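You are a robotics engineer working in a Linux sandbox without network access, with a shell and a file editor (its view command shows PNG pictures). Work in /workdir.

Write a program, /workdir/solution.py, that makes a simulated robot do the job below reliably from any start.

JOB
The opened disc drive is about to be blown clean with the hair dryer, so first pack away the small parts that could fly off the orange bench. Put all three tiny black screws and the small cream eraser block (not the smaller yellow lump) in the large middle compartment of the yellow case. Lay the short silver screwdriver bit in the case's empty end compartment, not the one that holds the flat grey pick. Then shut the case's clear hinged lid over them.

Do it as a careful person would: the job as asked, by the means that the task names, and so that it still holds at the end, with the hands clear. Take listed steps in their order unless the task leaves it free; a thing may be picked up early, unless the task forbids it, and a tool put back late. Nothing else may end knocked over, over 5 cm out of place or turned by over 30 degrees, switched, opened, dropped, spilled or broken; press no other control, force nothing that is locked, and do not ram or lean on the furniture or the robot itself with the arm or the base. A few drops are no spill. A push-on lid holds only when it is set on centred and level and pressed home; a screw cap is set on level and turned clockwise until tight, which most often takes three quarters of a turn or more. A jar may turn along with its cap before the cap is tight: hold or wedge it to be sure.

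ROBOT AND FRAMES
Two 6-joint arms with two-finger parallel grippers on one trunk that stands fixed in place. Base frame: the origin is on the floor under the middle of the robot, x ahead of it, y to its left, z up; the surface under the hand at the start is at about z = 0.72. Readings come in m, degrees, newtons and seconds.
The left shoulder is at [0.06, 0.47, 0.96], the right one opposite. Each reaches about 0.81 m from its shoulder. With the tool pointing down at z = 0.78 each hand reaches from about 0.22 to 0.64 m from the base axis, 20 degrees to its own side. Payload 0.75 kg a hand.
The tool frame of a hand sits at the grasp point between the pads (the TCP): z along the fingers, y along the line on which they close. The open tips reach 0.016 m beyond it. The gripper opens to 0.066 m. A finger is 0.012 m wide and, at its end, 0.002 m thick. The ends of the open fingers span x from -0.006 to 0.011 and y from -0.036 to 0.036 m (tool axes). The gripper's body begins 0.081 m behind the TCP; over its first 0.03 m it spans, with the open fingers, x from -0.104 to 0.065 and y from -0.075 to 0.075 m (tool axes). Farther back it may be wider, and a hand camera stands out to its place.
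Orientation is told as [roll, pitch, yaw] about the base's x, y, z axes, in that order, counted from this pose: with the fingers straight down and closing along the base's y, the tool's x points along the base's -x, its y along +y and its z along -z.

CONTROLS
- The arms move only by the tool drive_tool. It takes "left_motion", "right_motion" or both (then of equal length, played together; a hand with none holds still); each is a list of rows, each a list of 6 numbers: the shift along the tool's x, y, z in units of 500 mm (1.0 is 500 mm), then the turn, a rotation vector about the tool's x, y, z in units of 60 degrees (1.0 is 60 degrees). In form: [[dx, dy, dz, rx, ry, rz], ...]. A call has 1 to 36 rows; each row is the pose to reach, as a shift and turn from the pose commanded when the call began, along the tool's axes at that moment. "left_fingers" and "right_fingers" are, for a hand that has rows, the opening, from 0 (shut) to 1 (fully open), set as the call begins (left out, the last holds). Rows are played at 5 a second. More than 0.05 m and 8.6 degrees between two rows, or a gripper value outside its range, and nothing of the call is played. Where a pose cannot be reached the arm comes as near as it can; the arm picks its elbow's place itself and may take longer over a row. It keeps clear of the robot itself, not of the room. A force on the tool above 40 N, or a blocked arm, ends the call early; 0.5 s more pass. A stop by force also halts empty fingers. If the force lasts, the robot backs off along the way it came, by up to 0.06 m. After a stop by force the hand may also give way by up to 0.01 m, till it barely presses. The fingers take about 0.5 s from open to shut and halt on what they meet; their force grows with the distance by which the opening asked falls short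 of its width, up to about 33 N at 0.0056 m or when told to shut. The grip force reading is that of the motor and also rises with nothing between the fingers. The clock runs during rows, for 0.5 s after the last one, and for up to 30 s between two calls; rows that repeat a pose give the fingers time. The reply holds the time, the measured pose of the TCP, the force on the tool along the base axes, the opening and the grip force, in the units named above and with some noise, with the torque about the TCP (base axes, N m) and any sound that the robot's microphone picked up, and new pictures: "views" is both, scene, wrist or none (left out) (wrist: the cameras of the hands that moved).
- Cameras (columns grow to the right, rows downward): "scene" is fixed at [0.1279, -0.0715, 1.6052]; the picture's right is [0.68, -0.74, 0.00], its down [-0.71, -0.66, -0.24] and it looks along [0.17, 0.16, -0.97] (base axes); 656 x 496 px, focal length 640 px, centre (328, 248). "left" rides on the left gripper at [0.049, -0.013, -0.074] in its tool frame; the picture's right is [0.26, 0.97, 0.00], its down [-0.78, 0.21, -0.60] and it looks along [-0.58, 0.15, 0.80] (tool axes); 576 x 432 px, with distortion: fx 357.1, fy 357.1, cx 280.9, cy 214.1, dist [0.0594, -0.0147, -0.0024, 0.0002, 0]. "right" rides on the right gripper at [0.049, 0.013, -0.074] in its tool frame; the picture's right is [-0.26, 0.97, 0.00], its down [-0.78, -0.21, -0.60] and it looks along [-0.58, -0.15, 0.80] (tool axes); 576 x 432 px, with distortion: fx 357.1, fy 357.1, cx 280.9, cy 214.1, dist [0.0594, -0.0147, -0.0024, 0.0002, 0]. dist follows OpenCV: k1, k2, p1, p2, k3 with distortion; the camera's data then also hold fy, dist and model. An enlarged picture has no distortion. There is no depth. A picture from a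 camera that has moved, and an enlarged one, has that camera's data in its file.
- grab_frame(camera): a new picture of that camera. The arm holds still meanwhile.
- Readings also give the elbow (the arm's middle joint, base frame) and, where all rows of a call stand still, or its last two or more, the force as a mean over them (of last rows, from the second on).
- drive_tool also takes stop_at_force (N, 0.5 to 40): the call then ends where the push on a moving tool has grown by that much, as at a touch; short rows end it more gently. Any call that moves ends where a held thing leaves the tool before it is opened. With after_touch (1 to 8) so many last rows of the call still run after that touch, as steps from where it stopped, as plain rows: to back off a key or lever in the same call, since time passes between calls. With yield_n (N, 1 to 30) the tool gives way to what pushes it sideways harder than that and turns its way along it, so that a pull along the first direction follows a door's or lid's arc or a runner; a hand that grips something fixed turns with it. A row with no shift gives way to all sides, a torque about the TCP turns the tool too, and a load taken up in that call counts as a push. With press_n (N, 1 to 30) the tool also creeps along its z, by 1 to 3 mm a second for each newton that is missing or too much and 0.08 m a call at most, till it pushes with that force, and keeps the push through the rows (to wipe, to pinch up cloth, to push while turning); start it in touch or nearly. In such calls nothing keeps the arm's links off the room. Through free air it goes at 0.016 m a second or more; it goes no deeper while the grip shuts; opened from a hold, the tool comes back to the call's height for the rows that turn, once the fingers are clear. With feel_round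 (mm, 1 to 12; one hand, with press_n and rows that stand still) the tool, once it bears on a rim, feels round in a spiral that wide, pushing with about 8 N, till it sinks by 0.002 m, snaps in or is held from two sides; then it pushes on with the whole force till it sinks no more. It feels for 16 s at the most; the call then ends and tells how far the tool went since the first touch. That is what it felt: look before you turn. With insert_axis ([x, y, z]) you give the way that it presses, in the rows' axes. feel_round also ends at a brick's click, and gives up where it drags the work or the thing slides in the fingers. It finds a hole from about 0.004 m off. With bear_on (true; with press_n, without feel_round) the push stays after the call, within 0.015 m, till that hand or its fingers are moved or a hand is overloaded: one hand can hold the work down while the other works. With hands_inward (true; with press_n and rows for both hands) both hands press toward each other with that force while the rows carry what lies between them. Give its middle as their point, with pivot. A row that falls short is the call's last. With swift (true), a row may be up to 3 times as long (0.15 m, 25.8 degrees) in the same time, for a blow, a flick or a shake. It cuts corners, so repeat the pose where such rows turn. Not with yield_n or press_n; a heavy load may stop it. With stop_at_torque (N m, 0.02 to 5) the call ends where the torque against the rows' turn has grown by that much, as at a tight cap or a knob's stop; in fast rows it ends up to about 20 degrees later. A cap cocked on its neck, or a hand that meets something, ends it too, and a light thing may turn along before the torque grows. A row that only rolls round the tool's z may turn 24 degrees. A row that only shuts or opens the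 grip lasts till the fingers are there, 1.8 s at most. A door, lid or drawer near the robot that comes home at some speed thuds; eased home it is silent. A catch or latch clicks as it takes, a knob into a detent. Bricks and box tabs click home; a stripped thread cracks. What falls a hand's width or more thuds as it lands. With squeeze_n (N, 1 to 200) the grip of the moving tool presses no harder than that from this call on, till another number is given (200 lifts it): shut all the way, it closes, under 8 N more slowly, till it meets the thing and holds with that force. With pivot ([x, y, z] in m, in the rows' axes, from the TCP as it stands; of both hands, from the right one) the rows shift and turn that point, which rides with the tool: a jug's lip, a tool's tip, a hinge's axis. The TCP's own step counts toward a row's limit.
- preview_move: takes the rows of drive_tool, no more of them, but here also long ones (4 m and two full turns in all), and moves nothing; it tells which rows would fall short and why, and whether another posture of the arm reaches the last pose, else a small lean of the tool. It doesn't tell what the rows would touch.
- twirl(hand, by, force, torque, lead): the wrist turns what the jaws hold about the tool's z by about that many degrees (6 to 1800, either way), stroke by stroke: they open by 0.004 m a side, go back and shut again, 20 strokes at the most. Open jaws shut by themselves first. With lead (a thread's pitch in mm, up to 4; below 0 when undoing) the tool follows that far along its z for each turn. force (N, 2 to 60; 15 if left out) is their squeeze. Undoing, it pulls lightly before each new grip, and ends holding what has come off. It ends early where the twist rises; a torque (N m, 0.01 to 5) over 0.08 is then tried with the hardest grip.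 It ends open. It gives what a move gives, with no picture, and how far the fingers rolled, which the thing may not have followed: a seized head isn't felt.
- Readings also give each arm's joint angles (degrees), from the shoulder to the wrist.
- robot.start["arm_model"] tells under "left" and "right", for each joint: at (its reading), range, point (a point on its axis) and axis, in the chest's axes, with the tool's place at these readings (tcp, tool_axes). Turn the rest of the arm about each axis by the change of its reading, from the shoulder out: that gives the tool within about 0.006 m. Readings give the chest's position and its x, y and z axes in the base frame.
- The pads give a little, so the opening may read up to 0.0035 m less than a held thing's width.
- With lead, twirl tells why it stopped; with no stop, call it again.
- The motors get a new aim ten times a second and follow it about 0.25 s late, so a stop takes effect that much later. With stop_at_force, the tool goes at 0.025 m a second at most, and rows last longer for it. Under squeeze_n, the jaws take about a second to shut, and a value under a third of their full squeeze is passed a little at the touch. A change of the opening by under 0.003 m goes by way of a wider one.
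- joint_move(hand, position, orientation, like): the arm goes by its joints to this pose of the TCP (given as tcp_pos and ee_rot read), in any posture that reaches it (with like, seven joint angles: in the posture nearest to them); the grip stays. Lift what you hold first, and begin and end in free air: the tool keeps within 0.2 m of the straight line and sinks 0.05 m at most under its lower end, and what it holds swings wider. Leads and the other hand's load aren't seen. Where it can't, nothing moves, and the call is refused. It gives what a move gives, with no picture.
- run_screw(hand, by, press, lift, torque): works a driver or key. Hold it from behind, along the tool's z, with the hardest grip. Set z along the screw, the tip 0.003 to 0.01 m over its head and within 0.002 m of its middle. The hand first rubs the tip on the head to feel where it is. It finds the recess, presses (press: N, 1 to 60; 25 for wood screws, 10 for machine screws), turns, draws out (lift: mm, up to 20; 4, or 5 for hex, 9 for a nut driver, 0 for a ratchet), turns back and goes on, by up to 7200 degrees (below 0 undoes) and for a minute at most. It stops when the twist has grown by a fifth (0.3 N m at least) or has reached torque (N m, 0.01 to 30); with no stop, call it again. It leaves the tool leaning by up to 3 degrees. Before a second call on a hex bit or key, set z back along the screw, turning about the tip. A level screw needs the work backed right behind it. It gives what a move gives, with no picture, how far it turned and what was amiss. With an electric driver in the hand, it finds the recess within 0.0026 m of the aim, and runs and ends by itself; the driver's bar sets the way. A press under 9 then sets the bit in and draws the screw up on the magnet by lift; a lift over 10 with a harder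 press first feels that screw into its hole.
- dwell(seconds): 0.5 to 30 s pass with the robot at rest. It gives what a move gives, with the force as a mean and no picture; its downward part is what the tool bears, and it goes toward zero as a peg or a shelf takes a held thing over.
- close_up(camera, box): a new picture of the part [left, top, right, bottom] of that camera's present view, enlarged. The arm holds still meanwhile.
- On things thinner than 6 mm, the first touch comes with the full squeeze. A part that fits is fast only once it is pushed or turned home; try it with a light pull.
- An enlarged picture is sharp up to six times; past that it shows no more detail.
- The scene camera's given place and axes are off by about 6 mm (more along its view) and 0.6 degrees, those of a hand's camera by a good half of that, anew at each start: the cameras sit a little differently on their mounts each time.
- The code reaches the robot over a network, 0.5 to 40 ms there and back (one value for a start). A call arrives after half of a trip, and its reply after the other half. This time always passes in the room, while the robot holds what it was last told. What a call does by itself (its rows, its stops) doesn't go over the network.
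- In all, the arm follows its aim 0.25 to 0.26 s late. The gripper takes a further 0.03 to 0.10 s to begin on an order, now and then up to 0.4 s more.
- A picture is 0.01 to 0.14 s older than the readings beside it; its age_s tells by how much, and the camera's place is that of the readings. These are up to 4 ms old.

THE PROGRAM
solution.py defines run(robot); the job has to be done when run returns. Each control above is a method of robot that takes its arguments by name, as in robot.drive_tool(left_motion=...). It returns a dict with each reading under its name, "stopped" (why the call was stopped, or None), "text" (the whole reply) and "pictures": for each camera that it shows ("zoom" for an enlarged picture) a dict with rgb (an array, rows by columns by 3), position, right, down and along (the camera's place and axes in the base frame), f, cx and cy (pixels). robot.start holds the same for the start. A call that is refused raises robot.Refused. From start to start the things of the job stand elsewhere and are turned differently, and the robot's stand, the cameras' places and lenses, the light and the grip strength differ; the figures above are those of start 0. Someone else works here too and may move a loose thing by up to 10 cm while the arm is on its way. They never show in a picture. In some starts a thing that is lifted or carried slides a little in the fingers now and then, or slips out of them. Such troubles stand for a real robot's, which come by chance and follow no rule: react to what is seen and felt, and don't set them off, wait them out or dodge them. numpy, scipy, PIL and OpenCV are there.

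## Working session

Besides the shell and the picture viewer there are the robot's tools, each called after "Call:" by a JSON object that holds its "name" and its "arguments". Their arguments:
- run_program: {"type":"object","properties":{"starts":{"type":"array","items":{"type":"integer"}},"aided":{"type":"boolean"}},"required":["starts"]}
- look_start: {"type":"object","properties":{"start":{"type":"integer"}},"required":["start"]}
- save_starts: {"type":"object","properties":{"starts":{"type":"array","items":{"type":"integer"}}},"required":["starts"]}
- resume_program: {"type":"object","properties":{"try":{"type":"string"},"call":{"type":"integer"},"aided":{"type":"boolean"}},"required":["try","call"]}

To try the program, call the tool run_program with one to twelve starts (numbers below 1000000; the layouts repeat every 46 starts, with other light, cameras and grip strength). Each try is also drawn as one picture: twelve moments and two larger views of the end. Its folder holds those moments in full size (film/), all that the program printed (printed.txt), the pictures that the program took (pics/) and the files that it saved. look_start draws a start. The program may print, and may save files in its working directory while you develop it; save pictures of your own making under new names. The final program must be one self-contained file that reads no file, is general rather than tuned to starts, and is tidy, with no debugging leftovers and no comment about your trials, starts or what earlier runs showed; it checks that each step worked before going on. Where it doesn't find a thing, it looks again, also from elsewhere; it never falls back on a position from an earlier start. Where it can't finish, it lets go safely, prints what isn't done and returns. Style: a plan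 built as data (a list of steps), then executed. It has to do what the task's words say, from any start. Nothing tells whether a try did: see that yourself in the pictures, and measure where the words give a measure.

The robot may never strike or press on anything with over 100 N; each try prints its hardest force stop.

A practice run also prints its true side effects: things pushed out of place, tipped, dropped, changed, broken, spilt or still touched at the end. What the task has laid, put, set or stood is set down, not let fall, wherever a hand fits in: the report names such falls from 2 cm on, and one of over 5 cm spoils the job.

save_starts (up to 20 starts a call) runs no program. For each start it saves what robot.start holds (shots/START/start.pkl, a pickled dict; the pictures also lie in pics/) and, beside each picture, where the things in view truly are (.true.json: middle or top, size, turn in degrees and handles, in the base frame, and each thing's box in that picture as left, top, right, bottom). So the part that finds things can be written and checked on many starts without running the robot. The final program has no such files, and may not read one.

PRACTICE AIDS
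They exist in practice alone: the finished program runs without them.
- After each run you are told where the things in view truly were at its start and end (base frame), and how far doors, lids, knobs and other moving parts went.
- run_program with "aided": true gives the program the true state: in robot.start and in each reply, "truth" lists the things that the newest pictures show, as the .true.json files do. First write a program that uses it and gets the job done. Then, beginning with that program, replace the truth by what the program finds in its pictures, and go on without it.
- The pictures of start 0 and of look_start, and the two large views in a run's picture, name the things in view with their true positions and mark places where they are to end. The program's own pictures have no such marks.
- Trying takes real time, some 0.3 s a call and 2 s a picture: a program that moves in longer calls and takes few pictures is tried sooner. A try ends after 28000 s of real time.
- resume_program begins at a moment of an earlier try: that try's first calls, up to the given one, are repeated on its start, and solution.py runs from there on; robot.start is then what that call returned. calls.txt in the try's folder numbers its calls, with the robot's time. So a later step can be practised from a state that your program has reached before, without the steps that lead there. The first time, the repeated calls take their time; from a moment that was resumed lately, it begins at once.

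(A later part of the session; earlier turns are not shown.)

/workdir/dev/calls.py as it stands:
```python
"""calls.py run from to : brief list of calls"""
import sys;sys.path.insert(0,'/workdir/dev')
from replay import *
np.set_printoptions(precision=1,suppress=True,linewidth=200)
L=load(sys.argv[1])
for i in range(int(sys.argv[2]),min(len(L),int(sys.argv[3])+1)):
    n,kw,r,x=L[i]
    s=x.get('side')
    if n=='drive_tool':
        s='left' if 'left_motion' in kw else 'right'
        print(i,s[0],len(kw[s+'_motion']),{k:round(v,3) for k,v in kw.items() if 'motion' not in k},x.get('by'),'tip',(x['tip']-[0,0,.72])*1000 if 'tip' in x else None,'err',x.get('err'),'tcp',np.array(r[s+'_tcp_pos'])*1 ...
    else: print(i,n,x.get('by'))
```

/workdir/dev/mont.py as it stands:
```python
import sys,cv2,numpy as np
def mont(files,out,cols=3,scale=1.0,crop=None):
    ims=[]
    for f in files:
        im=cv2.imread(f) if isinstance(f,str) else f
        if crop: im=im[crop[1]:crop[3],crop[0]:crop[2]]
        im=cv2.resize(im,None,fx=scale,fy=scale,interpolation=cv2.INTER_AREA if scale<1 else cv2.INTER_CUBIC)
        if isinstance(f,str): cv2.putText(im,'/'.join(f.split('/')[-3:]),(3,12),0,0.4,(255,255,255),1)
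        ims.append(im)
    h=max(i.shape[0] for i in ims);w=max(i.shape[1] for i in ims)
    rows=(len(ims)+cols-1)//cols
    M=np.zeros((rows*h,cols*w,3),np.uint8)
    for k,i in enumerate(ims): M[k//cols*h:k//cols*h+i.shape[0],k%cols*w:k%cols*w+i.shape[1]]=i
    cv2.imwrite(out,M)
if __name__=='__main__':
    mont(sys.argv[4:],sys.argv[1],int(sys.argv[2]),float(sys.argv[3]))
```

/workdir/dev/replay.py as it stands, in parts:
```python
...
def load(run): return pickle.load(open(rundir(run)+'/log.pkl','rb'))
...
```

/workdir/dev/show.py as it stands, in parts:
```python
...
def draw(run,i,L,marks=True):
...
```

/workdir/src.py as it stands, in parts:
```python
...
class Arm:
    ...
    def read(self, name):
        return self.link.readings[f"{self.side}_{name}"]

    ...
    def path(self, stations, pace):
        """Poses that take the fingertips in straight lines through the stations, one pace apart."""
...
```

Call:
{"name": "run_program", "arguments": {"starts": [141,117,139,146,129,131,140,149], "aided": true}}

```text
start 141: the program ran to its end; ended at 2496 s after 1694 calls; force stops 0; side effects: none; picture: runs/050_start141/film.png
truly, at the start (base frame, m): laptop screw middle [0.373, 0.136, 0.723], turned 147.0 degrees; screw case middle well top [0.457, 0.073, 0.723], turned -45.0 degrees; laptop screw middle [0.484, 0.014, 0.723], turned 162.0 degrees; eraser middle [0.298, 0.185, 0.723], turned -64.0 degrees; driver bit middle [0.322, 0.015, 0.723], turned -136.0 degrees; screw case near well top [0.428, 0.044, 0.723], turned -45.0 degrees; clear case lid middle [0.499, 0.038, 0.774], turned to 110.0 degrees (shut 0.0, open 180.0); screw case middle [0.46, 0.078, 0.729], turned -45.0 degrees; prying pick middle [0.48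, 0.119, 0.724], turned -45.0 degrees; hair dryer cord middle [0.669, 0.028, 0.726]; near memory clip middle [0.604, 0.268, 0.748], turned to 0.0 degrees (shut 0.0, open 4.0); laser sled middle [0.565, 0.403, 0.76], slid to 0.0 (shut 0.0, open 0.016); memory module middle [0.623, 0.298, 0.746], turned -40.0 degrees; opened laptop middle [0.612, 0.302, 0.74], turned -40.0 degrees; test lead middle [0.27, 0.447, 0.73]; black laptop lid middle [0.611, 0.301, 0.723], turned to -0.0 degrees (shut 0.0, open 125.0)
truly, at the end (base frame, m): laptop screw middle [0.37, 0.138, 0.722], turned -168.0 degrees; screw case middle well top [0.457, 0.075, 0.723], turned -46.0 degrees; laptop screw middle [0.492, 0.036, 0.722], turned 36.0 degrees; eraser middle [0.298, 0.185, 0.723], turned -64.0 degrees; driver bit middle [0.322, 0.015, 0.723], turned -136.0 degrees; screw case near well top [0.427, 0.046, 0.723], turned -46.0 degrees; clear case lid middle [0.498, 0.04, 0.774], turned to 109.7 degrees (shut 0.0, open 180.0); test lead middle [0.27, 0.447, 0.73]; test lead middle [0.313, 0.545, 0.748]; multimeter middle [0.34, 0.541, 0.737], turned -57.0 degrees; laser sled middle [0.565, 0.403, 0.76], slid to 0.0 (shut 0.0, open 0.016); microphone plug middle [0.432, 0.621, 0.729], turned -83.0 degrees; disc tray middle [0.593, 0.409, 0.756], slid to 0.0 (shut 0.0, open 0.095); drive spindle middle [0.602, 0.395, 0.76], turned to -0.0 degrees (shut 0.0, open 360.0); disc drive middle [0.603, 0.393, 0.758], turned -56.0 degrees; near memory clip middle [0.604, 0.268, 0.748], turned to 0.0 degrees (shut 0.0, open 4.0)
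truly, parts that move: clear case lid turns from 0 (shut) to 180 (open) degrees: 110 at the start, 109.7 to 110 on the way, 109.7 at the end; near memory clip turns from 0 (shut) to 4 (open) degrees: 0 at the start, 0 to 0 on the way, 0 at the end; laser sled slides from 0 (shut) to 16 (open) mm: 0 at the start, 0 to 0 on the way, 0 at the end; black laptop lid turns from 0 (shut) to 125 (open) degrees: -0 at the start, -0 to -0 on the way, -0 at the end; disc tray slides from 0 (shut) to 95 (open) mm: 0 at the start, 0 to 0 on the way, 0 at the end; drive spindle turns from 0 (shut) to 360 (open) degrees: -0 at the start, -0 to -0 on the way, -0 at the end; far memory clip turns from 0 (shut) to 4 (open) degrees: 0 at the start, 0 to 0 on the way, 0 at the end

start 117: the program ran to its end; ended at 2812 s after 1933 calls; force stops 0; side effects: none; picture: runs/050_start117/film.png
truly, at the start (base frame, m): laptop screw middle [0.314, 0.16, 0.723], turned 147.0 degrees; screw case middle well top [0.457, 0.002, 0.723], turned -45.0 degrees; eraser middle [0.367, 0.139, 0.723], turned 32.0 degrees; driver bit middle [0.367, -0.08, 0.723], turned -175.0 degrees; screw case near well top [0.428, -0.027, 0.723], turned -45.0 degrees; clear case lid middle [0.499, -0.033, 0.774], turned to 110.0 degrees (shut 0.0, open 180.0); screw case middle [0.46, 0.007, 0.729], turned -45.0 degrees; prying pick middle [0.48, 0.048, 0.724], turned -45.0 degrees; hair dryer cord middle [0.669, -0.042, 0.726]; red meter plug middle [0.307, 0.401, 0.758], turned -57.0 degrees; near memory clip middle [0.604, 0.198, 0.748], turned to 0.0 degrees (shut 0.0, open 4.0); test lead middle [0.27, 0.377, 0.73]; laser sled middle [0.565, 0.333, 0.76], slid to 0.0 (shut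 0.0, open 0.016); zero knob middle [0.351, 0.433, 0.755], turned to -0.0 degrees (shut -90.0, open 90.0); network plug middle [0.245, 0.395, 0.724], turned -92.0 degrees; memory module middle [0.623, 0.227, 0.746], turned -40.0 degrees
truly, at the end (base frame, m): laptop screw middle [0.304, 0.154, 0.723], turned 134.0 degrees; laptop screw middle [0.323, -0.012, 0.723], turned 67.0 degrees; eraser middle [0.367, 0.139, 0.723], turned 32.0 degrees; driver bit middle [0.367, -0.08, 0.723], turned -175.0 degrees; screw case near well top [0.428, -0.027, 0.723], turned -45.0 degrees; clear case lid middle [0.499, -0.033, 0.774], turned to 110.1 degrees (shut 0.0, open 180.0); screw case middle [0.46, 0.007, 0.729], turned -45.0 degrees; prying pick middle [0.48, 0.048, 0.724], turned -45.0 degrees; hair dryer cord middle [0.669, -0.042, 0.726]; near memory clip middle [0.604, 0.198, 0.748], turned to 0.0 degrees (shut 0.0, open 4.0); black laptop lid middle [0.611, 0.23, 0.723], turned to -0.0 degrees (shut 0.0, open 125.0); opened laptop middle [0.612, 0.231, 0.74], turned -40.0 degrees; memory module middle [0.623, 0.227, 0.746], turned -40.0 degrees; test lead middle [0.27, 0.377, 0.73]; mains tester middle [0.731, 0.079, 0.727], turned 50.0 degrees; flat screwdriver middle [0.768, 0.102, 0.729], turned 57.0 degrees
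truly, parts that move: clear case lid turns from 0 (shut) to 180 (open) degrees: 110 at the start, 110 to 110.1 on the way, 110.1 at the end; near memory clip turns from 0 (shut) to 4 (open) degrees: 0 at the start, 0 to 0 on the way, 0 at the end; laser sled slides from 0 (shut) to 16 (open) mm: 0 at the start, 0 to 0 on the way, 0 at the end; zero knob turns from -90 (shut) to 90 (open) degrees: -0 at the start, -0 to -0 on the way, -0 at the end; range dial turns from 0 (shut) to 330 (open) degrees: -0 at the start, -0 to -0 on the way, -0 at the end; black laptop lid turns from 0 (shut) to 125 (open) degrees: -0 at the start, -0 to -0 on the way, -0 at the end; far memory clip turns from 0 (shut) to 4 (open) degrees: 0 at the start, 0 to 0 on the way, 0 at the end

start 139: the program ran to its end; ended at 2818 s after 1901 calls; force stops 2, the hardest at 40 N; side effects: screw is still touched; screw was dropped, not set down; picture: runs/050_start139/film.png
truly, at the start (base frame, m): screw case middle well top [0.475, -0.072, 0.723], turned -90.0 degrees; laptop screw middle [0.474, -0.009, 0.723], turned 175.0 degrees; eraser middle [0.549, 0.126, 0.723], turned -89.0 degrees; driver bit middle [0.369, -0.043, 0.723], turned -61.0 degrees; screw case near well top [0.433, -0.072, 0.723], turned -90.0 degrees; clear case lid middle [0.48, -0.126, 0.774], turned to 110.0 degrees (shut 0.0, open 180.0); screw case middle [0.48, -0.07, 0.729], turned -90.0 degrees; prying pick middle [0.524, -0.055, 0.724], turned -90.0 degrees; test lead middle [0.607, 0.325, 0.73]; red meter plug middle [0.651, 0.316, 0.758], turned -102.0 degrees; network plug middle [0.603, 0.356, 0.724], turned -137.0 degrees; near memory clip middle [0.717, -0.038, 0.748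], turned to 0.0 degrees (shut 0.0, open 4.0); zero knob middle [0.704, 0.308, 0.755], turned to -0.0 degrees (shut -90.0, open 90.0); hair dryer cord middle [0.593, -0.253, 0.726]; range dial middle [0.687, 0.352, 0.756], turned to -0.0 degrees (shut 0.0, open 330.0); memory module middle [0.751, -0.03, 0.746], turned -85.0 degrees
truly, at the end (base frame, m): screw case middle well top [0.475, -0.071, 0.723], turned -90.0 degrees; laptop screw middle [0.479, 0.008, 0.723], turned 150.0 degrees; eraser middle [0.549, 0.126, 0.723], turned -89.0 degrees; driver bit middle [0.369, -0.043, 0.723], turned -61.0 degrees; screw case near well top [0.434, -0.07, 0.723], turned -90.0 degrees; clear case lid middle [0.48, -0.125, 0.774], turned to 110.1 degrees (shut 0.0, open 180.0); screw case middle [0.48, -0.069, 0.729], turned -90.0 degrees; prying pick middle [0.524, -0.055, 0.724], turned -90.0 degrees; near memory clip middle [0.717, -0.038, 0.748], turned to 0.0 degrees (shut 0.0, open 4.0); hair dryer cord middle [0.593, -0.253, 0.726]; black laptop lid middle [0.745, -0.019, 0.723], turned to -0.0 degrees (shut 0.0, open 125.0); opened laptop middle [0.746, -0.019, 0.74], turned -85.0 degrees; memory module middle [0.751, -0.03, 0.746], turned -85.0 degrees; far memory clip middle [0.786, -0.032, 0.748], turned to 0.0 degrees (shut 0.0, open 4.0); laser sled middle [0.785, 0.086, 0.76], slid to 0.0 (shut 0.0, open 0.016); disc drive middle [0.805, 0.051, 0.758], turned -101.0 degrees
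truly, parts that move: clear case lid turns from 0 (shut) to 180 (open) degrees: 110 at the start, 110 to 110.1 on the way, 110.1 at the end; near memory clip turns from 0 (shut) to 4 (open) degrees: 0 at the start, 0 to 0 on the way, 0 at the end; zero knob turns from -90 (shut) to 90 (open) degrees: -0 at the start, -0 to -0 on the way, -0 at the end; range dial turns from 0 (shut) to 330 (open) degrees: -0 at the start, -0 to -0 on the way, -0 at the end; black laptop lid turns from 0 (shut) to 125 (open) degrees: -0 at the start, -0 to -0 on the way, -0 at the end; laser sled slides from 0 (shut) to 16 (open) mm: 0 at the start, 0 to 0 on the way, 0 at the end; far memory clip turns from 0 (shut) to 4 (open) degrees: 0 at the start, 0 to 0 on the way, 0 at the end; drive spindle turns from 0 (shut) to 360 (open) degrees: -0 at the start, -0 to -0 on the way, -0 at the end

start 146: the program ran to its end; ended at 2708 s after 1900 calls; force stops 1, the hardest at 40 N; side effects: screw is still touched; picture: runs/050_start146/film.png
truly, at the start (base frame, m): laptop screw middle [0.459, 0.055, 0.723], turned 11.0 degrees; screw case middle well top [0.475, -0.072, 0.723], turned -90.0 degrees; laptop screw middle [0.473, -0.151, 0.723], turned 68.0 degrees; eraser middle [0.509, 0.108, 0.723], turned -162.0 degrees; driver bit middle [0.371, -0.003, 0.723], turned -22.0 degrees; screw case near well top [0.433, -0.072, 0.723], turned -90.0 degrees; clear case lid middle [0.48, -0.126, 0.774], turned to 110.0 degrees (shut 0.0, open 180.0); hair dryer cord middle [0.593, -0.253, 0.726]; screw case middle [0.48, -0.07, 0.729], turned -90.0 degrees; test lead middle [0.607, 0.325, 0.73]; red meter plug middle [0.651, 0.316, 0.758], turned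 -102.0 degrees; network plug middle [0.603, 0.356, 0.724], turned -137.0 degrees; prying pick middle [0.524, -0.055, 0.724], turned -90.0 degrees; mains tester middle [0.722, -0.211, 0.727], turned 5.0 degrees; flat screwdriver middle [0.765, -0.221, 0.729], turned 11.0 degrees; zero knob middle [0.704, 0.308, 0.755], turned to -0.0 degrees (shut -90.0, open 90.0)
truly, at the end (base frame, m): laptop screw middle [0.484, 0.062, 0.722], turned 70.0 degrees; screw case middle well top [0.475, -0.072, 0.723], turned -90.0 degrees; laptop screw middle [0.388, 0.188, 0.723], turned 45.0 degrees; eraser middle [0.509, 0.108, 0.723], turned -162.0 degrees; driver bit middle [0.371, -0.003, 0.723], turned -22.0 degrees; screw case near well top [0.433, -0.072, 0.723], turned -90.0 degrees; clear case lid middle [0.48, -0.126, 0.774], turned to 110.0 degrees (shut 0.0, open 180.0); test lead middle [0.607, 0.325, 0.73]; floor fan vanes middle [0.283, -0.664, 0.99], turned to 0.0 degrees (shut 0.0, open 180.0); screw case middle [0.48, -0.07, 0.729], turned -90.0 degrees; network plug middle [0.603, 0.356, 0.724], turned -137.0 degrees; prying pick middle [0.524, -0.055, 0.724], turned -90.0 degrees; red meter plug middle [0.651, 0.316, 0.758], turned -102.0 degrees; zero knob middle [0.704, 0.308, 0.755], turned to -0.0 degrees (shut -90.0, open 90.0); range dial middle [0.687, 0.352, 0.756], turned to -0.0 degrees (shut 0.0, open 330.0); black meter plug middle [0.668, 0.396, 0.758], turned -102.0 degrees
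truly, parts that move: clear case lid turns from 0 (shut) to 180 (open) degrees: 110 at the start, 110 to 110 on the way, 110 at the end; zero knob turns from -90 (shut) to 90 (open) degrees: -0 at the start, -0 to -0 on the way, -0 at the end; silver laptop lid turns from 0 (shut) to 130 (open) degrees: -0 at the start, -0 to -0 on the way, -0 at the end; near memory clip turns from 0 (shut) to 4 (open) degrees: 0 at the start, 0 to 0 on the way, 0 at the end; black laptop lid turns from 0 (shut) to 125 (open) degrees: -0 at the start, -0 to -0 on the way, -0 at the end; far memory clip turns from 0 (shut) to 4 (open) degrees: 0 at the start, 0 to 0 on the way, 0 at the end; laser sled slides from 0 (shut) to 16 (open) mm: 0 at the start, 0 to 0 on the way, 0 at the end; range dial turns from 0 (shut) to 330 (open) degrees: -0 at the start, -0 to -0 on the way, -0 at the end

start 129: the program ran to its end; ended at 2678 s after 1906 calls; force stops 0; side effects: none; picture: runs/050_start129/film.png
truly, at the start (base frame, m): screw case middle well top [0.475, -0.072, 0.723], turned -90.0 degrees; laptop screw middle [0.5, -0.314, 0.723], turned 102.0 degrees; eraser middle [0.435, 0.051, 0.723], turned -116.0 degrees; driver bit middle [0.343, 0.081, 0.723], turned -94.0 degrees; screw case near well top [0.433, -0.072, 0.723], turned -90.0 degrees; clear case lid middle [0.48, -0.126, 0.774], turned to 110.0 degrees (shut 0.0, open 180.0); hair dryer cord middle [0.593, -0.253, 0.726]; screw case middle [0.48, -0.07, 0.729], turned -90.0 degrees; prying pick middle [0.524, -0.055, 0.724], turned -90.0 degrees; mains tester middle [0.722, -0.211, 0.727], turned 5.0 degrees; flat screwdriver middle [0.765, -0.221, 0.729], turned 11.0 degrees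; near memory clip middle [0.717, -0.038, 0.748], turned to 0.0 degrees (shut 0.0, open 4.0); rosin lump middle [0.692, -0.443, 0.744], turned -90.0 degrees; memory module middle [0.751, -0.03, 0.746], turned -85.0 degrees; opened laptop middle [0.746, -0.019, 0.74], turned -85.0 degrees; solder coil middle [0.721, -0.467, 0.746], turned -90.0 degrees
truly, at the end (base frame, m): laptop screw middle [0.451, 0.153, 0.723], turned -15.0 degrees; screw case middle well top [0.475, -0.072, 0.723], turned -90.0 degrees; eraser middle [0.435, 0.051, 0.723], turned -116.0 degrees; driver bit middle [0.343, 0.081, 0.723], turned -94.0 degrees; screw case near well top [0.433, -0.072, 0.723], turned -90.0 degrees; clear case lid middle [0.48, -0.126, 0.774], turned to 110.0 degrees (shut 0.0, open 180.0); prying pick middle [0.524, -0.055, 0.724], turned -90.0 degrees; screw case middle [0.48, -0.07, 0.729], turned -90.0 degrees; test lead middle [0.607, 0.325, 0.73]; red meter plug middle [0.651, 0.316, 0.758], turned -102.0 degrees; network plug middle [0.603, 0.356, 0.724], turned -137.0 degrees; floor fan vanes middle [0.283, -0.664, 0.99], turned to 0.0 degrees (shut 0.0, open 180.0); zero knob middle [0.704, 0.308, 0.755], turned to -0.0 degrees (shut -90.0, open 90.0); range dial middle [0.687, 0.352, 0.756], turned to -0.0 degrees (shut 0.0, open 330.0); near memory clip middle [0.717, -0.038, 0.748], turned to 0.0 degrees (shut 0.0, open 4.0); black meter plug middle [0.668, 0.396, 0.758], turned -102.0 degrees
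truly, parts that move: clear case lid turns from 0 (shut) to 180 (open) degrees: 110 at the start, 110 to 110 on the way, 110 at the end; near memory clip turns from 0 (shut) to 4 (open) degrees: 0 at the start, 0 to 0 on the way, 0 at the end; black laptop lid turns from 0 (shut) to 125 (open) degrees: -0 at the start, -0 to -0 on the way, -0 at the end; far memory clip turns from 0 (shut) to 4 (open) degrees: 0 at the start, 0 to 0 on the way, 0 at the end; laser sled slides from 0 (shut) to 16 (open) mm: 0 at the start, 0 to 0 on the way, 0 at the end; silver laptop lid turns from 0 (shut) to 130 (open) degrees: -0 at the start, -0 to -0 on the way, -0 at the end; tweezer arm turns from 0 (shut) to 3 (open) degrees: -0 at the start, -0 to -0 on the way, -0 at the end; zero knob turns from -90 (shut) to 90 (open) degrees: -0 at the start, -0 to -0 on the way, -0 at the end

start 131: the program ran to its end; ended at 2738 s after 1918 calls; force stops 0; side effects: none; picture: runs/050_start131/film.png
truly, at the start (base frame, m): laptop screw middle [0.399, 0.147, 0.723], turned 73.0 degrees; screw case middle well top [0.493, -0.033, 0.723], turned -45.0 degrees; eraser middle [0.332, 0.103, 0.723], turned -135.0 degrees; driver bit middle [0.338, -0.061, 0.723], turned -95.0 degrees; screw case near well top [0.463, -0.062, 0.723], turned -45.0 degrees; clear case lid middle [0.535, -0.068, 0.774], turned to 110.0 degrees (shut 0.0, open 180.0); screw case middle [0.495, -0.028, 0.729], turned -45.0 degrees; red meter plug middle [0.343, 0.366, 0.758], turned -57.0 degrees; prying pick middle [0.515, 0.013, 0.724], turned -45.0 degrees; test lead middle [0.305, 0.341, 0.73]; zero knob middle [0.386, 0.398, 0.755], turned to -0.0 degrees (shut -90.0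, open 90.0); laser sled middle [0.6, 0.298, 0.76], slid to 0.0 (shut 0.0, open 0.016); near memory clip middle [0.64, 0.162, 0.748], turned to 0.0 degrees (shut 0.0, open 4.0); range dial middle [0.343, 0.417, 0.756], turned to -0.0 degrees (shut 0.0, open 330.0); drive spindle middle [0.638, 0.289, 0.76], turned to -0.0 degrees (shut 0.0, open 360.0); disc tray middle [0.628, 0.304, 0.756], slid to 0.0 (shut 0.0, open 0.095)
truly, at the end (base frame, m): laptop screw middle [0.396, 0.174, 0.722], turned 13.0 degrees; screw case middle well top [0.493, -0.033, 0.723], turned -45.0 degrees; driver bit middle [0.338, -0.061, 0.723], turned -95.0 degrees; screw case near well top [0.463, -0.062, 0.723], turned -45.0 degrees; clear case lid middle [0.535, -0.068, 0.774], turned to 110.0 degrees (shut 0.0, open 180.0); prying pick middle [0.515, 0.013, 0.724], turned -45.0 degrees; screw case middle [0.495, -0.028, 0.729], turned -45.0 degrees; near memory clip middle [0.64, 0.162, 0.748], turned to 0.0 degrees (shut 0.0, open 4.0); test lead middle [0.305, 0.341, 0.73]; red meter plug middle [0.343, 0.366, 0.758], turned -57.0 degrees; black laptop lid middle [0.646, 0.195, 0.723], turned to -0.0 degrees (shut 0.0, open 125.0); laser sled middle [0.6, 0.298, 0.76], slid to 0.0 (shut 0.0, open 0.016); opened laptop middle [0.647, 0.196, 0.74], turned -40.0 degrees; memory module middle [0.659, 0.192, 0.746], turned -40.0 degrees; zero knob middle [0.386, 0.398, 0.755], turned to -0.0 degrees (shut -90.0, open 90.0); drive spindle middle [0.638, 0.289, 0.76], turned to -0.0 degrees (shut 0.0, open 360.0)
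truly, parts that move: clear case lid turns from 0 (shut) to 180 (open) degrees: 110 at the start, 110 to 110 on the way, 110 at the end; zero knob turns from -90 (shut) to 90 (open) degrees: -0 at the start, -0 to -0 on the way, -0 at the end; laser sled slides from 0 (shut) to 16 (open) mm: 0 at the start, 0 to 0 on the way, 0 at the end; near memory clip turns from 0 (shut) to 4 (open) degrees: 0 at the start, 0 to 0 on the way, 0 at the end; range dial turns from 0 (shut) to 330 (open) degrees: -0 at the start, -0 to -0 on the way, -0 at the end; drive spindle turns from 0 (shut) to 360 (open) degrees: -0 at the start, -0 to -0 on the way, -0 at the end; disc tray slides from 0 (shut) to 95 (open) mm: 0 at the start, 0 to 0 on the way, 0 at the end; black laptop lid turns from 0 (shut) to 125 (open) degrees: -0 at the start, -0 to -0 on the way, -0 at the end

start 140: the program ran to its end; ended at 2878 s after 1941 calls; force stops 0; side effects: none; picture: runs/050_start140/film.png
truly, at the start (base frame, m): screw case middle well top [0.457, 0.003, 0.723], turned -45.0 degrees; laptop screw middle [0.577, -0.089, 0.723], turned -178.0 degrees; eraser middle [0.351, 0.151, 0.723], turned 111.0 degrees; driver bit middle [0.374, 0.019, 0.723], turned 41.0 degrees; screw case near well top [0.428, -0.027, 0.723], turned -45.0 degrees; clear case lid middle [0.499, -0.032, 0.774], turned to 110.0 degrees (shut 0.0, open 180.0); screw case middle [0.46, 0.007, 0.729], turned -45.0 degrees; red meter plug middle [0.307, 0.401, 0.758], turned -57.0 degrees; test lead middle [0.27, 0.377, 0.73]; zero knob middle [0.351, 0.433, 0.755], turned to -0.0 degrees (shut -90.0, open 90.0); prying pick middle [0.48, 0.049, 0.724], turned -45.0 degrees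; laser sled middle [0.565, 0.333, 0.76], slid to 0.0 (shut 0.0, open 0.016); range dial middle [0.307, 0.452, 0.756], turned to -0.0 degrees (shut 0.0, open 330.0); network plug middle [0.245, 0.395, 0.724], turned -92.0 degrees; near memory clip middle [0.604, 0.198, 0.748], turned to 0.0 degrees (shut 0.0, open 4.0); drive spindle middle [0.602, 0.324, 0.76], turned to -0.0 degrees (shut 0.0, open 360.0)
truly, at the end (base frame, m): laptop screw middle [0.354, 0.127, 0.723], turned -15.0 degrees; screw case middle well top [0.457, 0.003, 0.723], turned -45.0 degrees; eraser middle [0.351, 0.151, 0.723], turned 111.0 degrees; driver bit middle [0.374, 0.019, 0.723], turned 41.0 degrees; screw case near well top [0.428, -0.027, 0.723], turned -45.0 degrees; clear case lid middle [0.499, -0.032, 0.774], turned to 110.0 degrees (shut 0.0, open 180.0); screw case middle [0.46, 0.007, 0.729], turned -45.0 degrees; near memory clip middle [0.604, 0.198, 0.748], turned to 0.0 degrees (shut 0.0, open 4.0); test lead middle [0.27, 0.377, 0.73]; black laptop lid middle [0.611, 0.23, 0.723], turned to -0.0 degrees (shut 0.0, open 125.0); red meter plug middle [0.307, 0.401, 0.758], turned -57.0 degrees; opened laptop middle [0.612, 0.231, 0.74], turned -40.0 degrees; memory module middle [0.623, 0.227, 0.746], turned -40.0 degrees; laser sled middle [0.565, 0.333, 0.76], slid to 0.0 (shut 0.0, open 0.016); network plug middle [0.245, 0.395, 0.724], turned -92.0 degrees; zero knob middle [0.351, 0.433, 0.755], turned to -0.0 degrees (shut -90.0, open 90.0)
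truly, parts that move: clear case lid turns from 0 (shut) to 180 (open) degrees: 110 at the start, 110 to 110 on the way, 110 at the end; zero knob turns from -90 (shut) to 90 (open) degrees: -0 at the start, -0 to -0 on the way, -0 at the end; laser sled slides from 0 (shut) to 16 (open) mm: 0 at the start, 0 to 0 on the way, 0 at the end; range dial turns from 0 (shut) to 330 (open) degrees: -0 at the start, -0 to -0 on the way, -0 at the end; near memory clip turns from 0 (shut) to 4 (open) degrees: 0 at the start, 0 to 0 on the way, 0 at the end; drive spindle turns from 0 (shut) to 360 (open) degrees: -0 at the start, -0 to -0 on the way, -0 at the end; black laptop lid turns from 0 (shut) to 125 (open) degrees: -0 at the start, -0 to -0 on the way, -0 at the end; far memory clip turns from 0 (shut) to 4 (open) degrees: 0 at the start, 0 to 0 on the way, 0 at the end

start 149: the program ran to its end; ended at 2189 s after 1529 calls; force stops 0; side effects: screw was dropped, not set down; picture: runs/050_start149/film.png
truly, at the start (base frame, m): screw case middle well top [0.475, -0.072, 0.723], turned -90.0 degrees; eraser middle [0.43, 0.124, 0.723], turned 30.0 degrees; driver bit middle [0.45, 0.079, 0.723], turned 126.0 degrees; screw case near well top [0.433, -0.072, 0.723], turned -90.0 degrees; clear case lid middle [0.48, -0.126, 0.774], turned to 110.0 degrees (shut 0.0, open 180.0); screw case middle [0.48, -0.07, 0.729], turned -90.0 degrees; prying pick middle [0.524, -0.055, 0.724], turned -90.0 degrees; hair dryer cord middle [0.593, -0.253, 0.726]; mains tester middle [0.722, -0.211, 0.727], turned 5.0 degrees; test lead middle [0.607, 0.325, 0.73]; flat screwdriver middle [0.765, -0.221, 0.729], turned 11.0 degrees; red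 meter plug middle [0.651, 0.316, 0.758], turned -102.0 degrees; network plug middle [0.603, 0.356, 0.724], turned -137.0 degrees
truly, at the end (base frame, m): screw case middle well top [0.475, -0.072, 0.723], turned -90.0 degrees; eraser middle [0.43, 0.124, 0.723], turned 30.0 degrees; driver bit middle [0.45, 0.079, 0.723], turned 126.0 degrees; screw case near well top [0.433, -0.072, 0.723], turned -90.0 degrees; clear case lid middle [0.48, -0.126, 0.774], turned to 110.0 degrees (shut 0.0, open 180.0); floor fan vanes middle [0.283, -0.664, 0.99], turned to 0.0 degrees (shut 0.0, open 180.0); network plug middle [0.603, 0.356, 0.724], turned -137.0 degrees; test lead middle [0.607, 0.325, 0.73]; hair dryer cord middle [0.593, -0.253, 0.726]
truly, parts that move: clear case lid turns from 0 (shut) to 180 (open) degrees: 110 at the start, 110 to 110 on the way, 110 at the end; near memory clip turns from 0 (shut) to 4 (open) degrees: 0 at the start, 0 to 0 on the way, 0 at the end; black laptop lid turns from 0 (shut) to 125 (open) degrees: -0 at the start, -0 to -0 on the way, -0 at the end; laser sled slides from 0 (shut) to 16 (open) mm: 0 at the start, 0 to 0 on the way, 0 at the end; far memory clip turns from 0 (shut) to 4 (open) degrees: 0 at the start, 0 to 0 on the way, 0 at the end; drive spindle turns from 0 (shut) to 360 (open) degrees: -0 at the start, -0 to -0 on the way, -0 at the end; disc tray slides from 0 (shut) to 95 (open) mm: 0 at the start, 0 to 0 on the way, 0 at the end; zero knob turns from -90 (shut) to 90 (open) degrees: -0 at the start, -0 to -0 on the way, -0 at the end
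```

```bash
cd /workdir; cat > dev/t_g15.py <<'E'
import sys,glob,numpy as np,re
R=[]
for pat in sys.argv[1:]:
  for f in sorted(glob.glob(f'/workdir/runs/{pat}/dev.txt')):
    T=open(f).read().split('\n')
    for n,l in enumerate(T):
        if ' TRY ' in l:
            d=dict(eval(l.split(' TRY ')[1]),run=f.split('/')[-2]);R.append(d)
            if not d['ok']:
                P=lambda t:[np.array([float(a),float(b)]) for a,b in re.findall(r' s\((-?\d+),(-?\d+)\|',t)]
                ps=P(next((t for t in T[n:] if ' survey ' in t),''));hx=np.array(d['hx']);hy=np.array([hx[1],-hx[0]])
                v=min([p-d['xy'] for p in ps]+[np.array([999,0])],key=np.linalg.norm);d['moved']=[round(v@hx),round(v@hy)]
if __name__=='__main__':
    for d in R:
        if not d['ok']: print(d['run'][9:],d['k'],'U' if d['up'] else 'L',d['side'][0],d['pitch'],d['roll'],'h',d['h'],'s',d['surface'],'n',d['n'],d['off'],d['d'],d['seq'][:3],len(d['seq']),d['why'][:30],d['after'],d['moved'])
    for up in (True,False):
      for nm,f in (('flat',lambda d:abs(d['pitch'])<=10),('pitched',lambda d:abs(d['pitch'])>10)):
        Q=[d for d in R if d['up']==up and f(d)]
        if not Q: continue
        ok=np.array([d['ok'] for d in Q]);print('up' if up else 'lying',nm,len(Q),(~ok).sum(),'far',sum(np.hypot(*d['moved'])>15 for d in Q if not d['ok']),'calls',np.percentile([d['n'] for d in Q],[50,90,100]))
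        for name,v,st in (('h',[d['h'] for d in Q],.3),('pitch',[d['pitch'] for d in Q],5)):
            v=np.array(v);print('  ',name,*[f'{a:.1f}:{(~ok[k]).sum()}/{k.sum()}' for a in np.arange(-60,50,st) if (k:=(v>=a-1e-6)&(v<a+st-1e-6)).any()])
E
python dev/t_g15.py '050*'
```

```text
117 1428 U r 40 0 h 1.9 s 0.3 n 5 [-0.5, -0.6] [0.0, 0.0, 0.0] [(1.8, 0.1), (2.0, 0.1), (2.2, 0.0)] 4 nothing None [-3, 6]
117 1479 L r 40 10 h 3.0 s 0.7 n 3 [-0.1, -1.1] [0.0, 0.0, 0.0] [(2.0, 0.9), (1.5, 0.1), (1.8, 0.0)] 7 nothing None [139, -97]
129 1032 U l -10 0 h 1.8 s 1.1 n 13 [0.0, -0.2] [0.0, 0.0, 0.0] [(1.9, 0.0), (1.9, 0.1), (1.9, 0.1)] 5 nothing None [113, 74]
131 822 U r 40 0 h 1.8 s 0.3 n 5 [-0.8, -0.1] [0.0, 0.0, 0.0] [(1.5, 0.0), (0.8, 0.0)] 2 nothing None [46, -5]
131 1275 U l 0 0 h 1.6 s 0.3 n 6 [-0.4, -0.8] [0.0, 0.0, 0.0] [(2.2, 0.0), (0.4, 0.0)] 2 nothing None [-5, -3]
131 1563 U r 5 0 h 1.9 s 0.4 n 8 [-0.1, 0.5] [0.0, 0.0, 0.0] [(1.0, 0.1)] 1 nothing None [-1, 9]
131 1914 U l 5 0 h 0.8 s 0.0 n 21 [0.0, 0.4] [0.0, 0.0, 0.0] [(2.0, 0.1)] 1 left None [709, 709]
139 1583 U l 0 0 h 0.8 s 1.2 n 22 [0.1, 0.2] [0.0, 0.0, 0.0] [(1.3, 0.1)] 1 nothing None [-182, 47]
139 1630 U r 25 0 h 2.5 s 0.1 n 9 [0.4, 0.3] [0.0, 0.0, 0.0] [(1.3, 0.1)] 1 he readings are from after the None [0, -4]
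139 1671 L r 40 0 h 1.5 s 0.5 n 3 [-1.5, -1.4] [0.0, 0.0, 0.0] [(3.3, 7.2)] 1 he readings are from after the None [4, 0]
140 341 U l -20 0 h 1.4 s 2.1 n 19 [-0.2, 0.0] [0.0, 0.0, 0.0] [(2.4, 0.1)] 1 left None [1, -2]
140 404 U l 30 0 h 1.6 s 1.9 n 22 [-0.8, 0.6] [0.0, 0.0, 0.0] [(2.2, 0.4)] 1 left None [0, 2]
140 811 U l 0 0 h 1.0 s 0.9 n 20 [-0.3, -0.5] [0.0, 0.0, 0.0] [(1.2, 0.0)] 1 nothing None [-6, -12]
140 1019 U r 25 0 h 2.3 s 3.5 n 8 [-0.4, -0.6] [0.0, 0.0, 0.0] [(1.4, 0.1), (1.0, 0.1)] 2 nothing None [-2, -2]
140 1067 U r 25 0 h 2.2 s -1.8 n 11 [-0.2, -0.0] [0.0, 0.0, 0.0] [(2.2, 0.0), (0.5, 0.1)] 2 nothing None [26, 1]
140 1279 U l -20 0 h 1.0 s 2.5 n 21 [0.6, 0.7] [0.0, 0.0, 0.0] [(1.7, 4.1)] 1 left None [0, -2]
140 1728 L r 35 0 h 1.5 s -1.6 n 8 [0.6, -0.4] [0.0, 0.0, 0.0] [(1.2, 0.5)] 1 nothing None [4, -5]
140 1892 U r -20 0 h 1.7 s -0.2 n 7 [0.1, 0.0] [0.0, 0.0, 0.0] [(2.2, 0.1)] 1 left None [-4, -15]
141 103 U r -50 -5 h 2.3 s 1.1 n 13 [0.2, 0.4] [0.0, 0.0, 0.0] [(2.2, 0.1), (0.5, 0.0)] 2 nothing None [-6, -6]
141 135 L r 40 20 h 4.5 s 0.9 n 4 [0.1, -0.6] [0.0, 0.0, 0.0] [(2.2, 0.1), (0.5, 0.1)] 2 nothing None [1, 0]
141 310 U l 0 0 h 0.5 s 2.0 n 24 [0.3, -0.5] [0.0, 0.0, 0.0] [(2.2, 0.1), (0.5, 0.0)] 2 nothing None [2, -1]
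141 879 L r 40 20 h 4.5 s 0.7 n 3 [-0.2, -1.3] [0.0, 0.0, 0.0] [(1.0, 0.0)] 1 nothing None [1, 2]
141 915 L r -45 -20 h 4.4 s 1.3 n 6 [0.6, 0.5] [0.0, 0.0, 0.0] [(0.5, 0.0)] 1 nothing None [-3, -2]
141 945 L r -50 -10 h 2.8 s 0.9 n 3 [0.2, 2.0] [0.0, 0.0, 0.0] [(1.0, 0.1)] 1 nothing None [-9, 0]
146 203 U r 20 0 h 1.7 s 0.5 n 12 [0.4, 0.1] [0.0, 0.0, 0.0] [(1.9, 0.1)] 1 he readings are from after the None [4, 3]
146 300 U l 0 0 h 1.5 s 1.7 n 7 [0.2, 0.6] [0.0, 0.0, 0.0] [(2.3, 0.1)] 1 left None [1, -3]
146 492 U r 30 0 h 1.3 s 0.7 n 20 [0.3, 0.2] [0.0, 0.0, 0.0] [(1.9, 0.0)] 1 left None [9, 14]
149 633 U r 0 0 h 2.1 s -0.1 n 6 [0.6, 0.1] [0.0, 0.0, 0.0] [(1.1, 0.0)] 1 nothing None [-7, -22]
149 1298 U r -5 0 h 1.8 s -0.1 n 7 [0.3, -0.4] [-1.6, 0.6, 2.8] [(0.0, 23.9)] 1  None [-2, 8]
up flat 486 10 far 4 calls [ 7. 20. 25.]
   h -0.0:0/2 0.3:1/6 0.6:2/11 0.9:1/7 1.2:0/33 1.5:2/169 1.8:3/127 2.1:1/106 2.4:0/19 2.7:0/2 3.3:0/3 3.9:0/1
   pitch -10.0:1/2 -5.0:1/52 0.0:6/416 5.0:2/16
up pitched 152 12 far 4 calls [10. 20. 25.]
   h 0.9:1/4 1.2:2/12 1.5:3/48 1.8:2/51 2.1:3/28 2.4:1/7 2.7:0/2
   pitch -50.0:1/2 -25.0:0/5 -20.0:3/26 -15.0:0/19 15.0:0/3 20.0:1/18 25.0:3/32 30.0:2/23 35.0:0/6 40.0:2/18
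lying flat 22 0 far 0 calls [3. 4. 5.]
   h -0.0:0/11 0.3:0/11
   pitch -5.0:0/9 0.0:0/11 5.0:0/2
lying pitched 19 7 far 1 calls [3.  5.2 8. ]
   h 1.2:0/1 1.5:2/13 2.7:1/1 3.0:1/1 4.2:1/1 4.5:2/2
   pitch -50.0:1/1 -45.0:1/1 25.0:0/1 35.0:1/5 40.0:4/11
```

```bash
cd /workdir; cat > /tmp/t3.py <<'E'
import sys;sys.path.insert(0,'/workdir/dev')
from show import *
ims=[]
for r,ii in (('139',(1583,1630,1671)),('146',(203,492)),('149',(633,1298)),('129',(1032,)),('131',(822,1914)),('140',(1067,1892))):
    r='050_start'+r;L=load(r)
    for k in ii:
        i=next(j for j in range(k,len(L)) if 'tool' in L[j][3]);s=L[i][3]['side']
        print(r,k,[(round(L[j][2][s+'_finger_gap']*1e3,1),L[j][2][s+'_finger_force'],L[j][2].get('heard') or '') for j in range(k+1,min(i+5,len(L))) if L[j][0]=='drive_tool'])
        try: ims.append(draw(r,i,L))
        except IndexError: print('no pic')
mont(ims,'/workdir/view/a.png',4,.62)
E
python /tmp/t3.py
```

```text
050_start139 1583 [(1.3, 0.1, 'thud'), (15.5, 0.1, ''), (15.5, 0.0, ''), (15.5, 0.1, ''), (66.0, 0.1, '')]
050_start139 1630 [(1.3, 0.1, ''), (15.2, 0.1, ''), (15.2, 0.1, ''), (15.2, 0.0, ''), (65.7, 0.0, '')]
050_start139 1671 [(3.3, 7.2, ''), (15.5, 0.2, ''), (15.5, 0.0, ''), (15.5, 0.0, ''), (65.7, 0.1, '')]
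050_start146 203 [(1.9, 0.1, ''), (15.2, 0.0, ''), (15.2, 0.0, ''), (15.2, 0.0, ''), (65.7, 0.0, '')]
050_start146 492 [(1.9, 0.0, ''), (16.0, 0.1, ''), (16.0, 0.0, ''), (16.0, 0.0, ''), (65.7, 0.1, '')]
050_start149 633 [(1.1, 0.0, 'thud'), (15.1, 0.0, ''), (15.1, 0.0, ''), (15.1, 0.0, ''), (66.0, 0.0, '')]
050_start149 1298 [(0.0, 23.9, ''), (16.1, 0.1, ''), (16.1, 0.1, ''), (16.1, 0.0, ''), (66.0, 0.0, '')]
050_start129 1032 [(1.9, 0.0, ''), (12.2, 0.1, ''), (1.9, 0.1, ''), (6.1, 0.1, ''), (1.9, 0.1, ''), (16.7, 0.1, ''), (1.9, 0.0, ''), (9.5, 0.1, ''), (1.1, 0.0, ''), (15.2, 0.0, ''), (15.2, 0.1, ''), (15.2, 0.0, ''), (66.1, 0.0, '')]
050_start131 822 [(1.5, 0.0, ''), (11.3, 0.1, ''), (0.8, 0.0, ''), (15.8, 0.1, ''), (15.8, 0.2, ''), (15.8, 0.1, ''), (65.9, 0.0, '')]
050_start131 1914 [(2.0, 0.1, ''), (16.0, 0.1, ''), (16.0, 0.0, '')]
050_start140 1067 [(2.2, 0.0, ''), (12.2, 0.0, ''), (0.5, 0.1, ''), (15.4, 0.0, ''), (15.4, 0.1, ''), (15.4, 0.0, ''), (66.0, 0.0, '')]
050_start140 1892 [(2.2, 0.1, ''), (14.9, 0.1, ''), (14.9, 0.0, ''), (14.9, 0.0, ''), (66.0, 0.2, '')]
```

View /workdir/view/a.png

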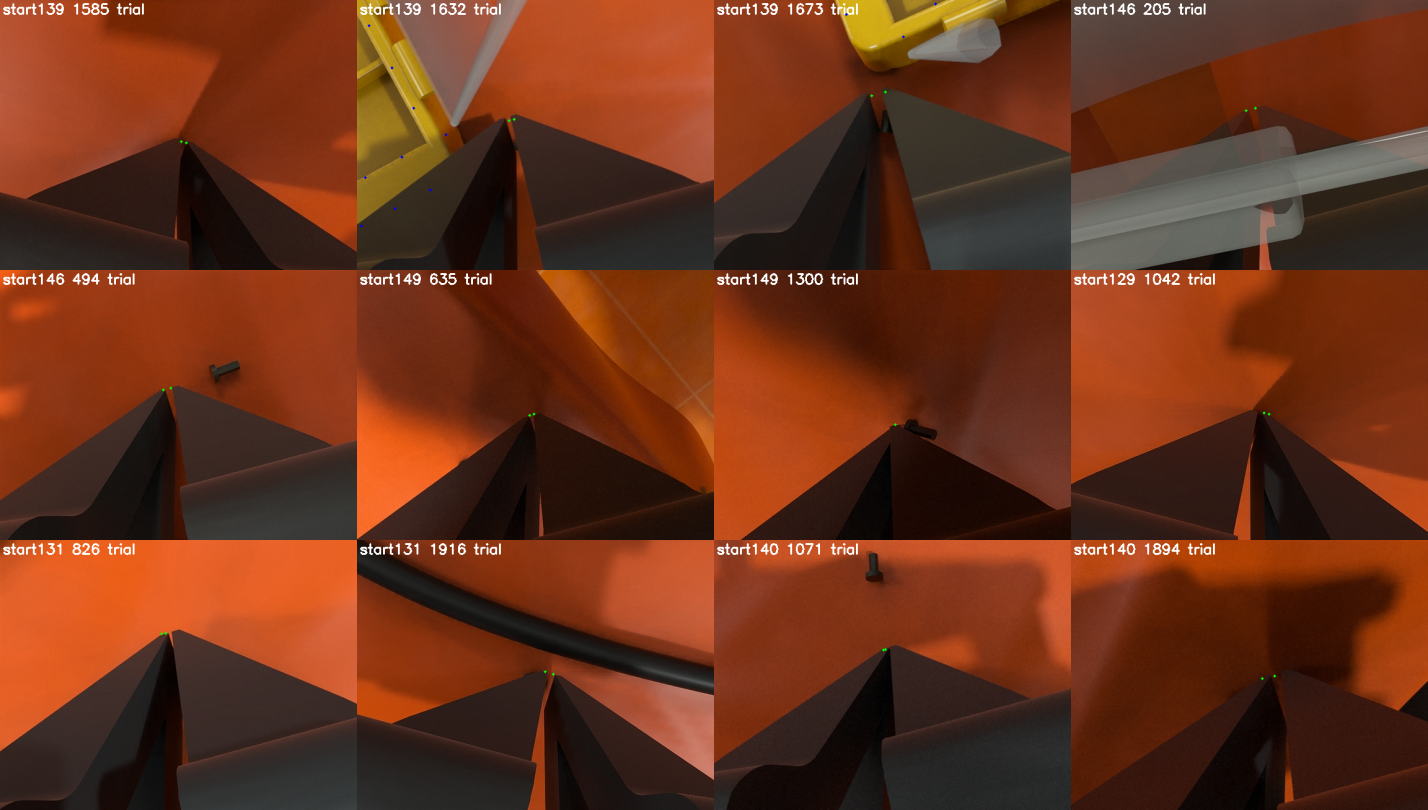

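```bash
cd /workdir; for s in 139 146; do grep " survey" runs/050_start$s/dev.txt | tail -3 | cut -c1-200; tail -4 runs/050_start$s/dev.txt | cut -c1-330; python dev/calls.py 050_start$s 1896 1902; done; ls runs/050_start146/film
```

```text
1687 survey [488.13 -75.11] -0.3 lid 110 s(421,-124|0.47) s(487,-3|0.26) b(377,-47|0.02) e(558,119|0.17)
1758 survey [488.45 -74.53] -0.6 lid 110 s(424,-118|0.51) s(487,-3|0.26) b(377,-47|0.02) e(558,119|0.17)
1827 survey [488.42 -74.52] -0.6 lid 110 s(424,-118|0.51) s(488,-2|0.23) b(377,-47|0.02) e(558,119|0.17)
1883 grip screw [488.4    0.78] right [120.  20.   0.] t 0.7
1887   seen screw [-0.77  2.2 ] 0.0 up 0.96
1893   touch [1.19 0.53 0.18]
1899 TRY {'k': 1896, 'n': 8, 'ok': True, 'up': True, 'pitch': 20, 'roll': 0, 'h': 1.7, 'want': 2.0, 'surface': 0.2, 'off': [0.3, -0.2], 'd': [-0.3, 0.4, 0.2], 'xy': [487.6, 3.0], 'hx': [0.87, 0.5], 'side': 'right', 'seq': [(2.3, 0.1), (1.7, 3.5)], 'why': '', 'after': None}
1896 r 2 {} move/straddle tip [488.9   3.4   2.4] err [-0.2 -0.4 -0.3] tcp [472.    4.2 736.7] F [ 8.6 11.9 -8.5] gap 15.8 0.1  
1897 r 5 {'squeeze_n': 200, 'right_fingers': 0.02} None tip None err None tcp [472.3   4.6 736.5] F [11.6 14.9 -3.9] gap 2.3 0.1  
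1898 r 2 {'right_fingers': 0.182} None tip None err None tcp [472.    4.6 736.6] F [-4.  -4.5 -2.1] gap 12.2 0.1  
1899 r 5 {'squeeze_n': 200, 'right_fingers': 0.02} None tip None err None tcp [471.9   3.8 736.9] F [-5.4 -7.2 -0.2] gap 1.7 3.5  
1900 r 2 {'squeeze_n': 200, 'right_fingers': 0.235} None tip None err None tcp [472.3   4.3 737.3] F [ 6.7  8.5 -2.8] gap 15.8 0.0  
1901 r 8 {} glide/g tip [476.5  -1.8  41.1] err [-0.7  1.2  0.7] tcp [459.5  -1.2 775.3] F [14.6 18.5 -8.5] gap 15.8 0.0  
1269 survey [471.95 -66.9 ] 0.2 lid 111 s(648,-205|0.50) s(274,-53|0.36) s(475,65|0.23) s(381,196|0.23) b(363,0|0.01) e(500,111|0.11)
1506 survey [471.94 -66.87] 0.2 lid 111 s(647,-205|0.51) s(274,-53|0.36) s(475,65|0.24) s(379,196|0.18) b(363,0|0.01) e(500,111|0.11)
1733 survey [471.96 -66.88] 0.2 lid 111 s(648,-204|0.49) s(274,-53|0.36) s(475,65|0.22) s(377,193|0.18) b(363,0|0.01) e(500,111|0.11)
1891   touch [-0.24  0.23  1.63]
1897   glide [-91.53 258.55  11.87] err [ 1.28 -0.23  0.39]
1898   glide [-91.56 258.55   4.87] err [0.47 0.62 1.39]
1898 TRY {'k': 1895, 'n': 7, 'ok': True, 'up': True, 'pitch': 0, 'roll': 0, 'h': 2.3, 'want': 1.9, 'surface': 1.6, 'off': [-0.3, 0.3], 'd': [-0.4, -0.5, 0.9], 'xy': [379.7, 192.2], 'hx': [-0.97, 0.26], 'side': 'left', 'seq': [(1.9, 3.7)], 'why': '', 'after': (1.9, 3.4)}
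1896 l 5 {'squeeze_n': 200, 'left_fingers': 0.02} None tip None err None tcp [390.5 187.2 739. ] F [-4.3  3.6  0.6] gap 1.9 3.7  
1897 l 6 {} glide/g tip [381.  191.2  12.3] err [ 1.3 -0.2  0.4] tcp [391.7 187.  746.4] F [11.  -9.9 -8.3] gap 1.9 3.4  
1898 l 7 {} glide/g tip [380.1 192.    6.3] err [0.5 0.6 1.4] tcp [390.9 187.8 740.4] F [-4.9  3.9  4.7] gap 1.9 3.7  
1899 l 2 {'squeeze_n': 200, 'left_fingers': 0.235} None tip None err None tcp [390.4 188.  739.7] F [-5.7  6.9  4.2] gap 16.0 0.0  
1900 l 8 {} glide/g tip [379.9 191.4  43.9] err [ 0.1 -0.8  0.4] tcp [390.7 187.1 777.9] F [ 10.1 -10.1  -9.1] gap 16.0 0.0  
00_0s.png
01_69s.png
02_182s.png
03_335s.png
04_530s.png
05_794s.png
06_1067s.png
07_1509s.png
08_1764s.png
09_1991s.png
10_2364s.png
11_2708s.png
```

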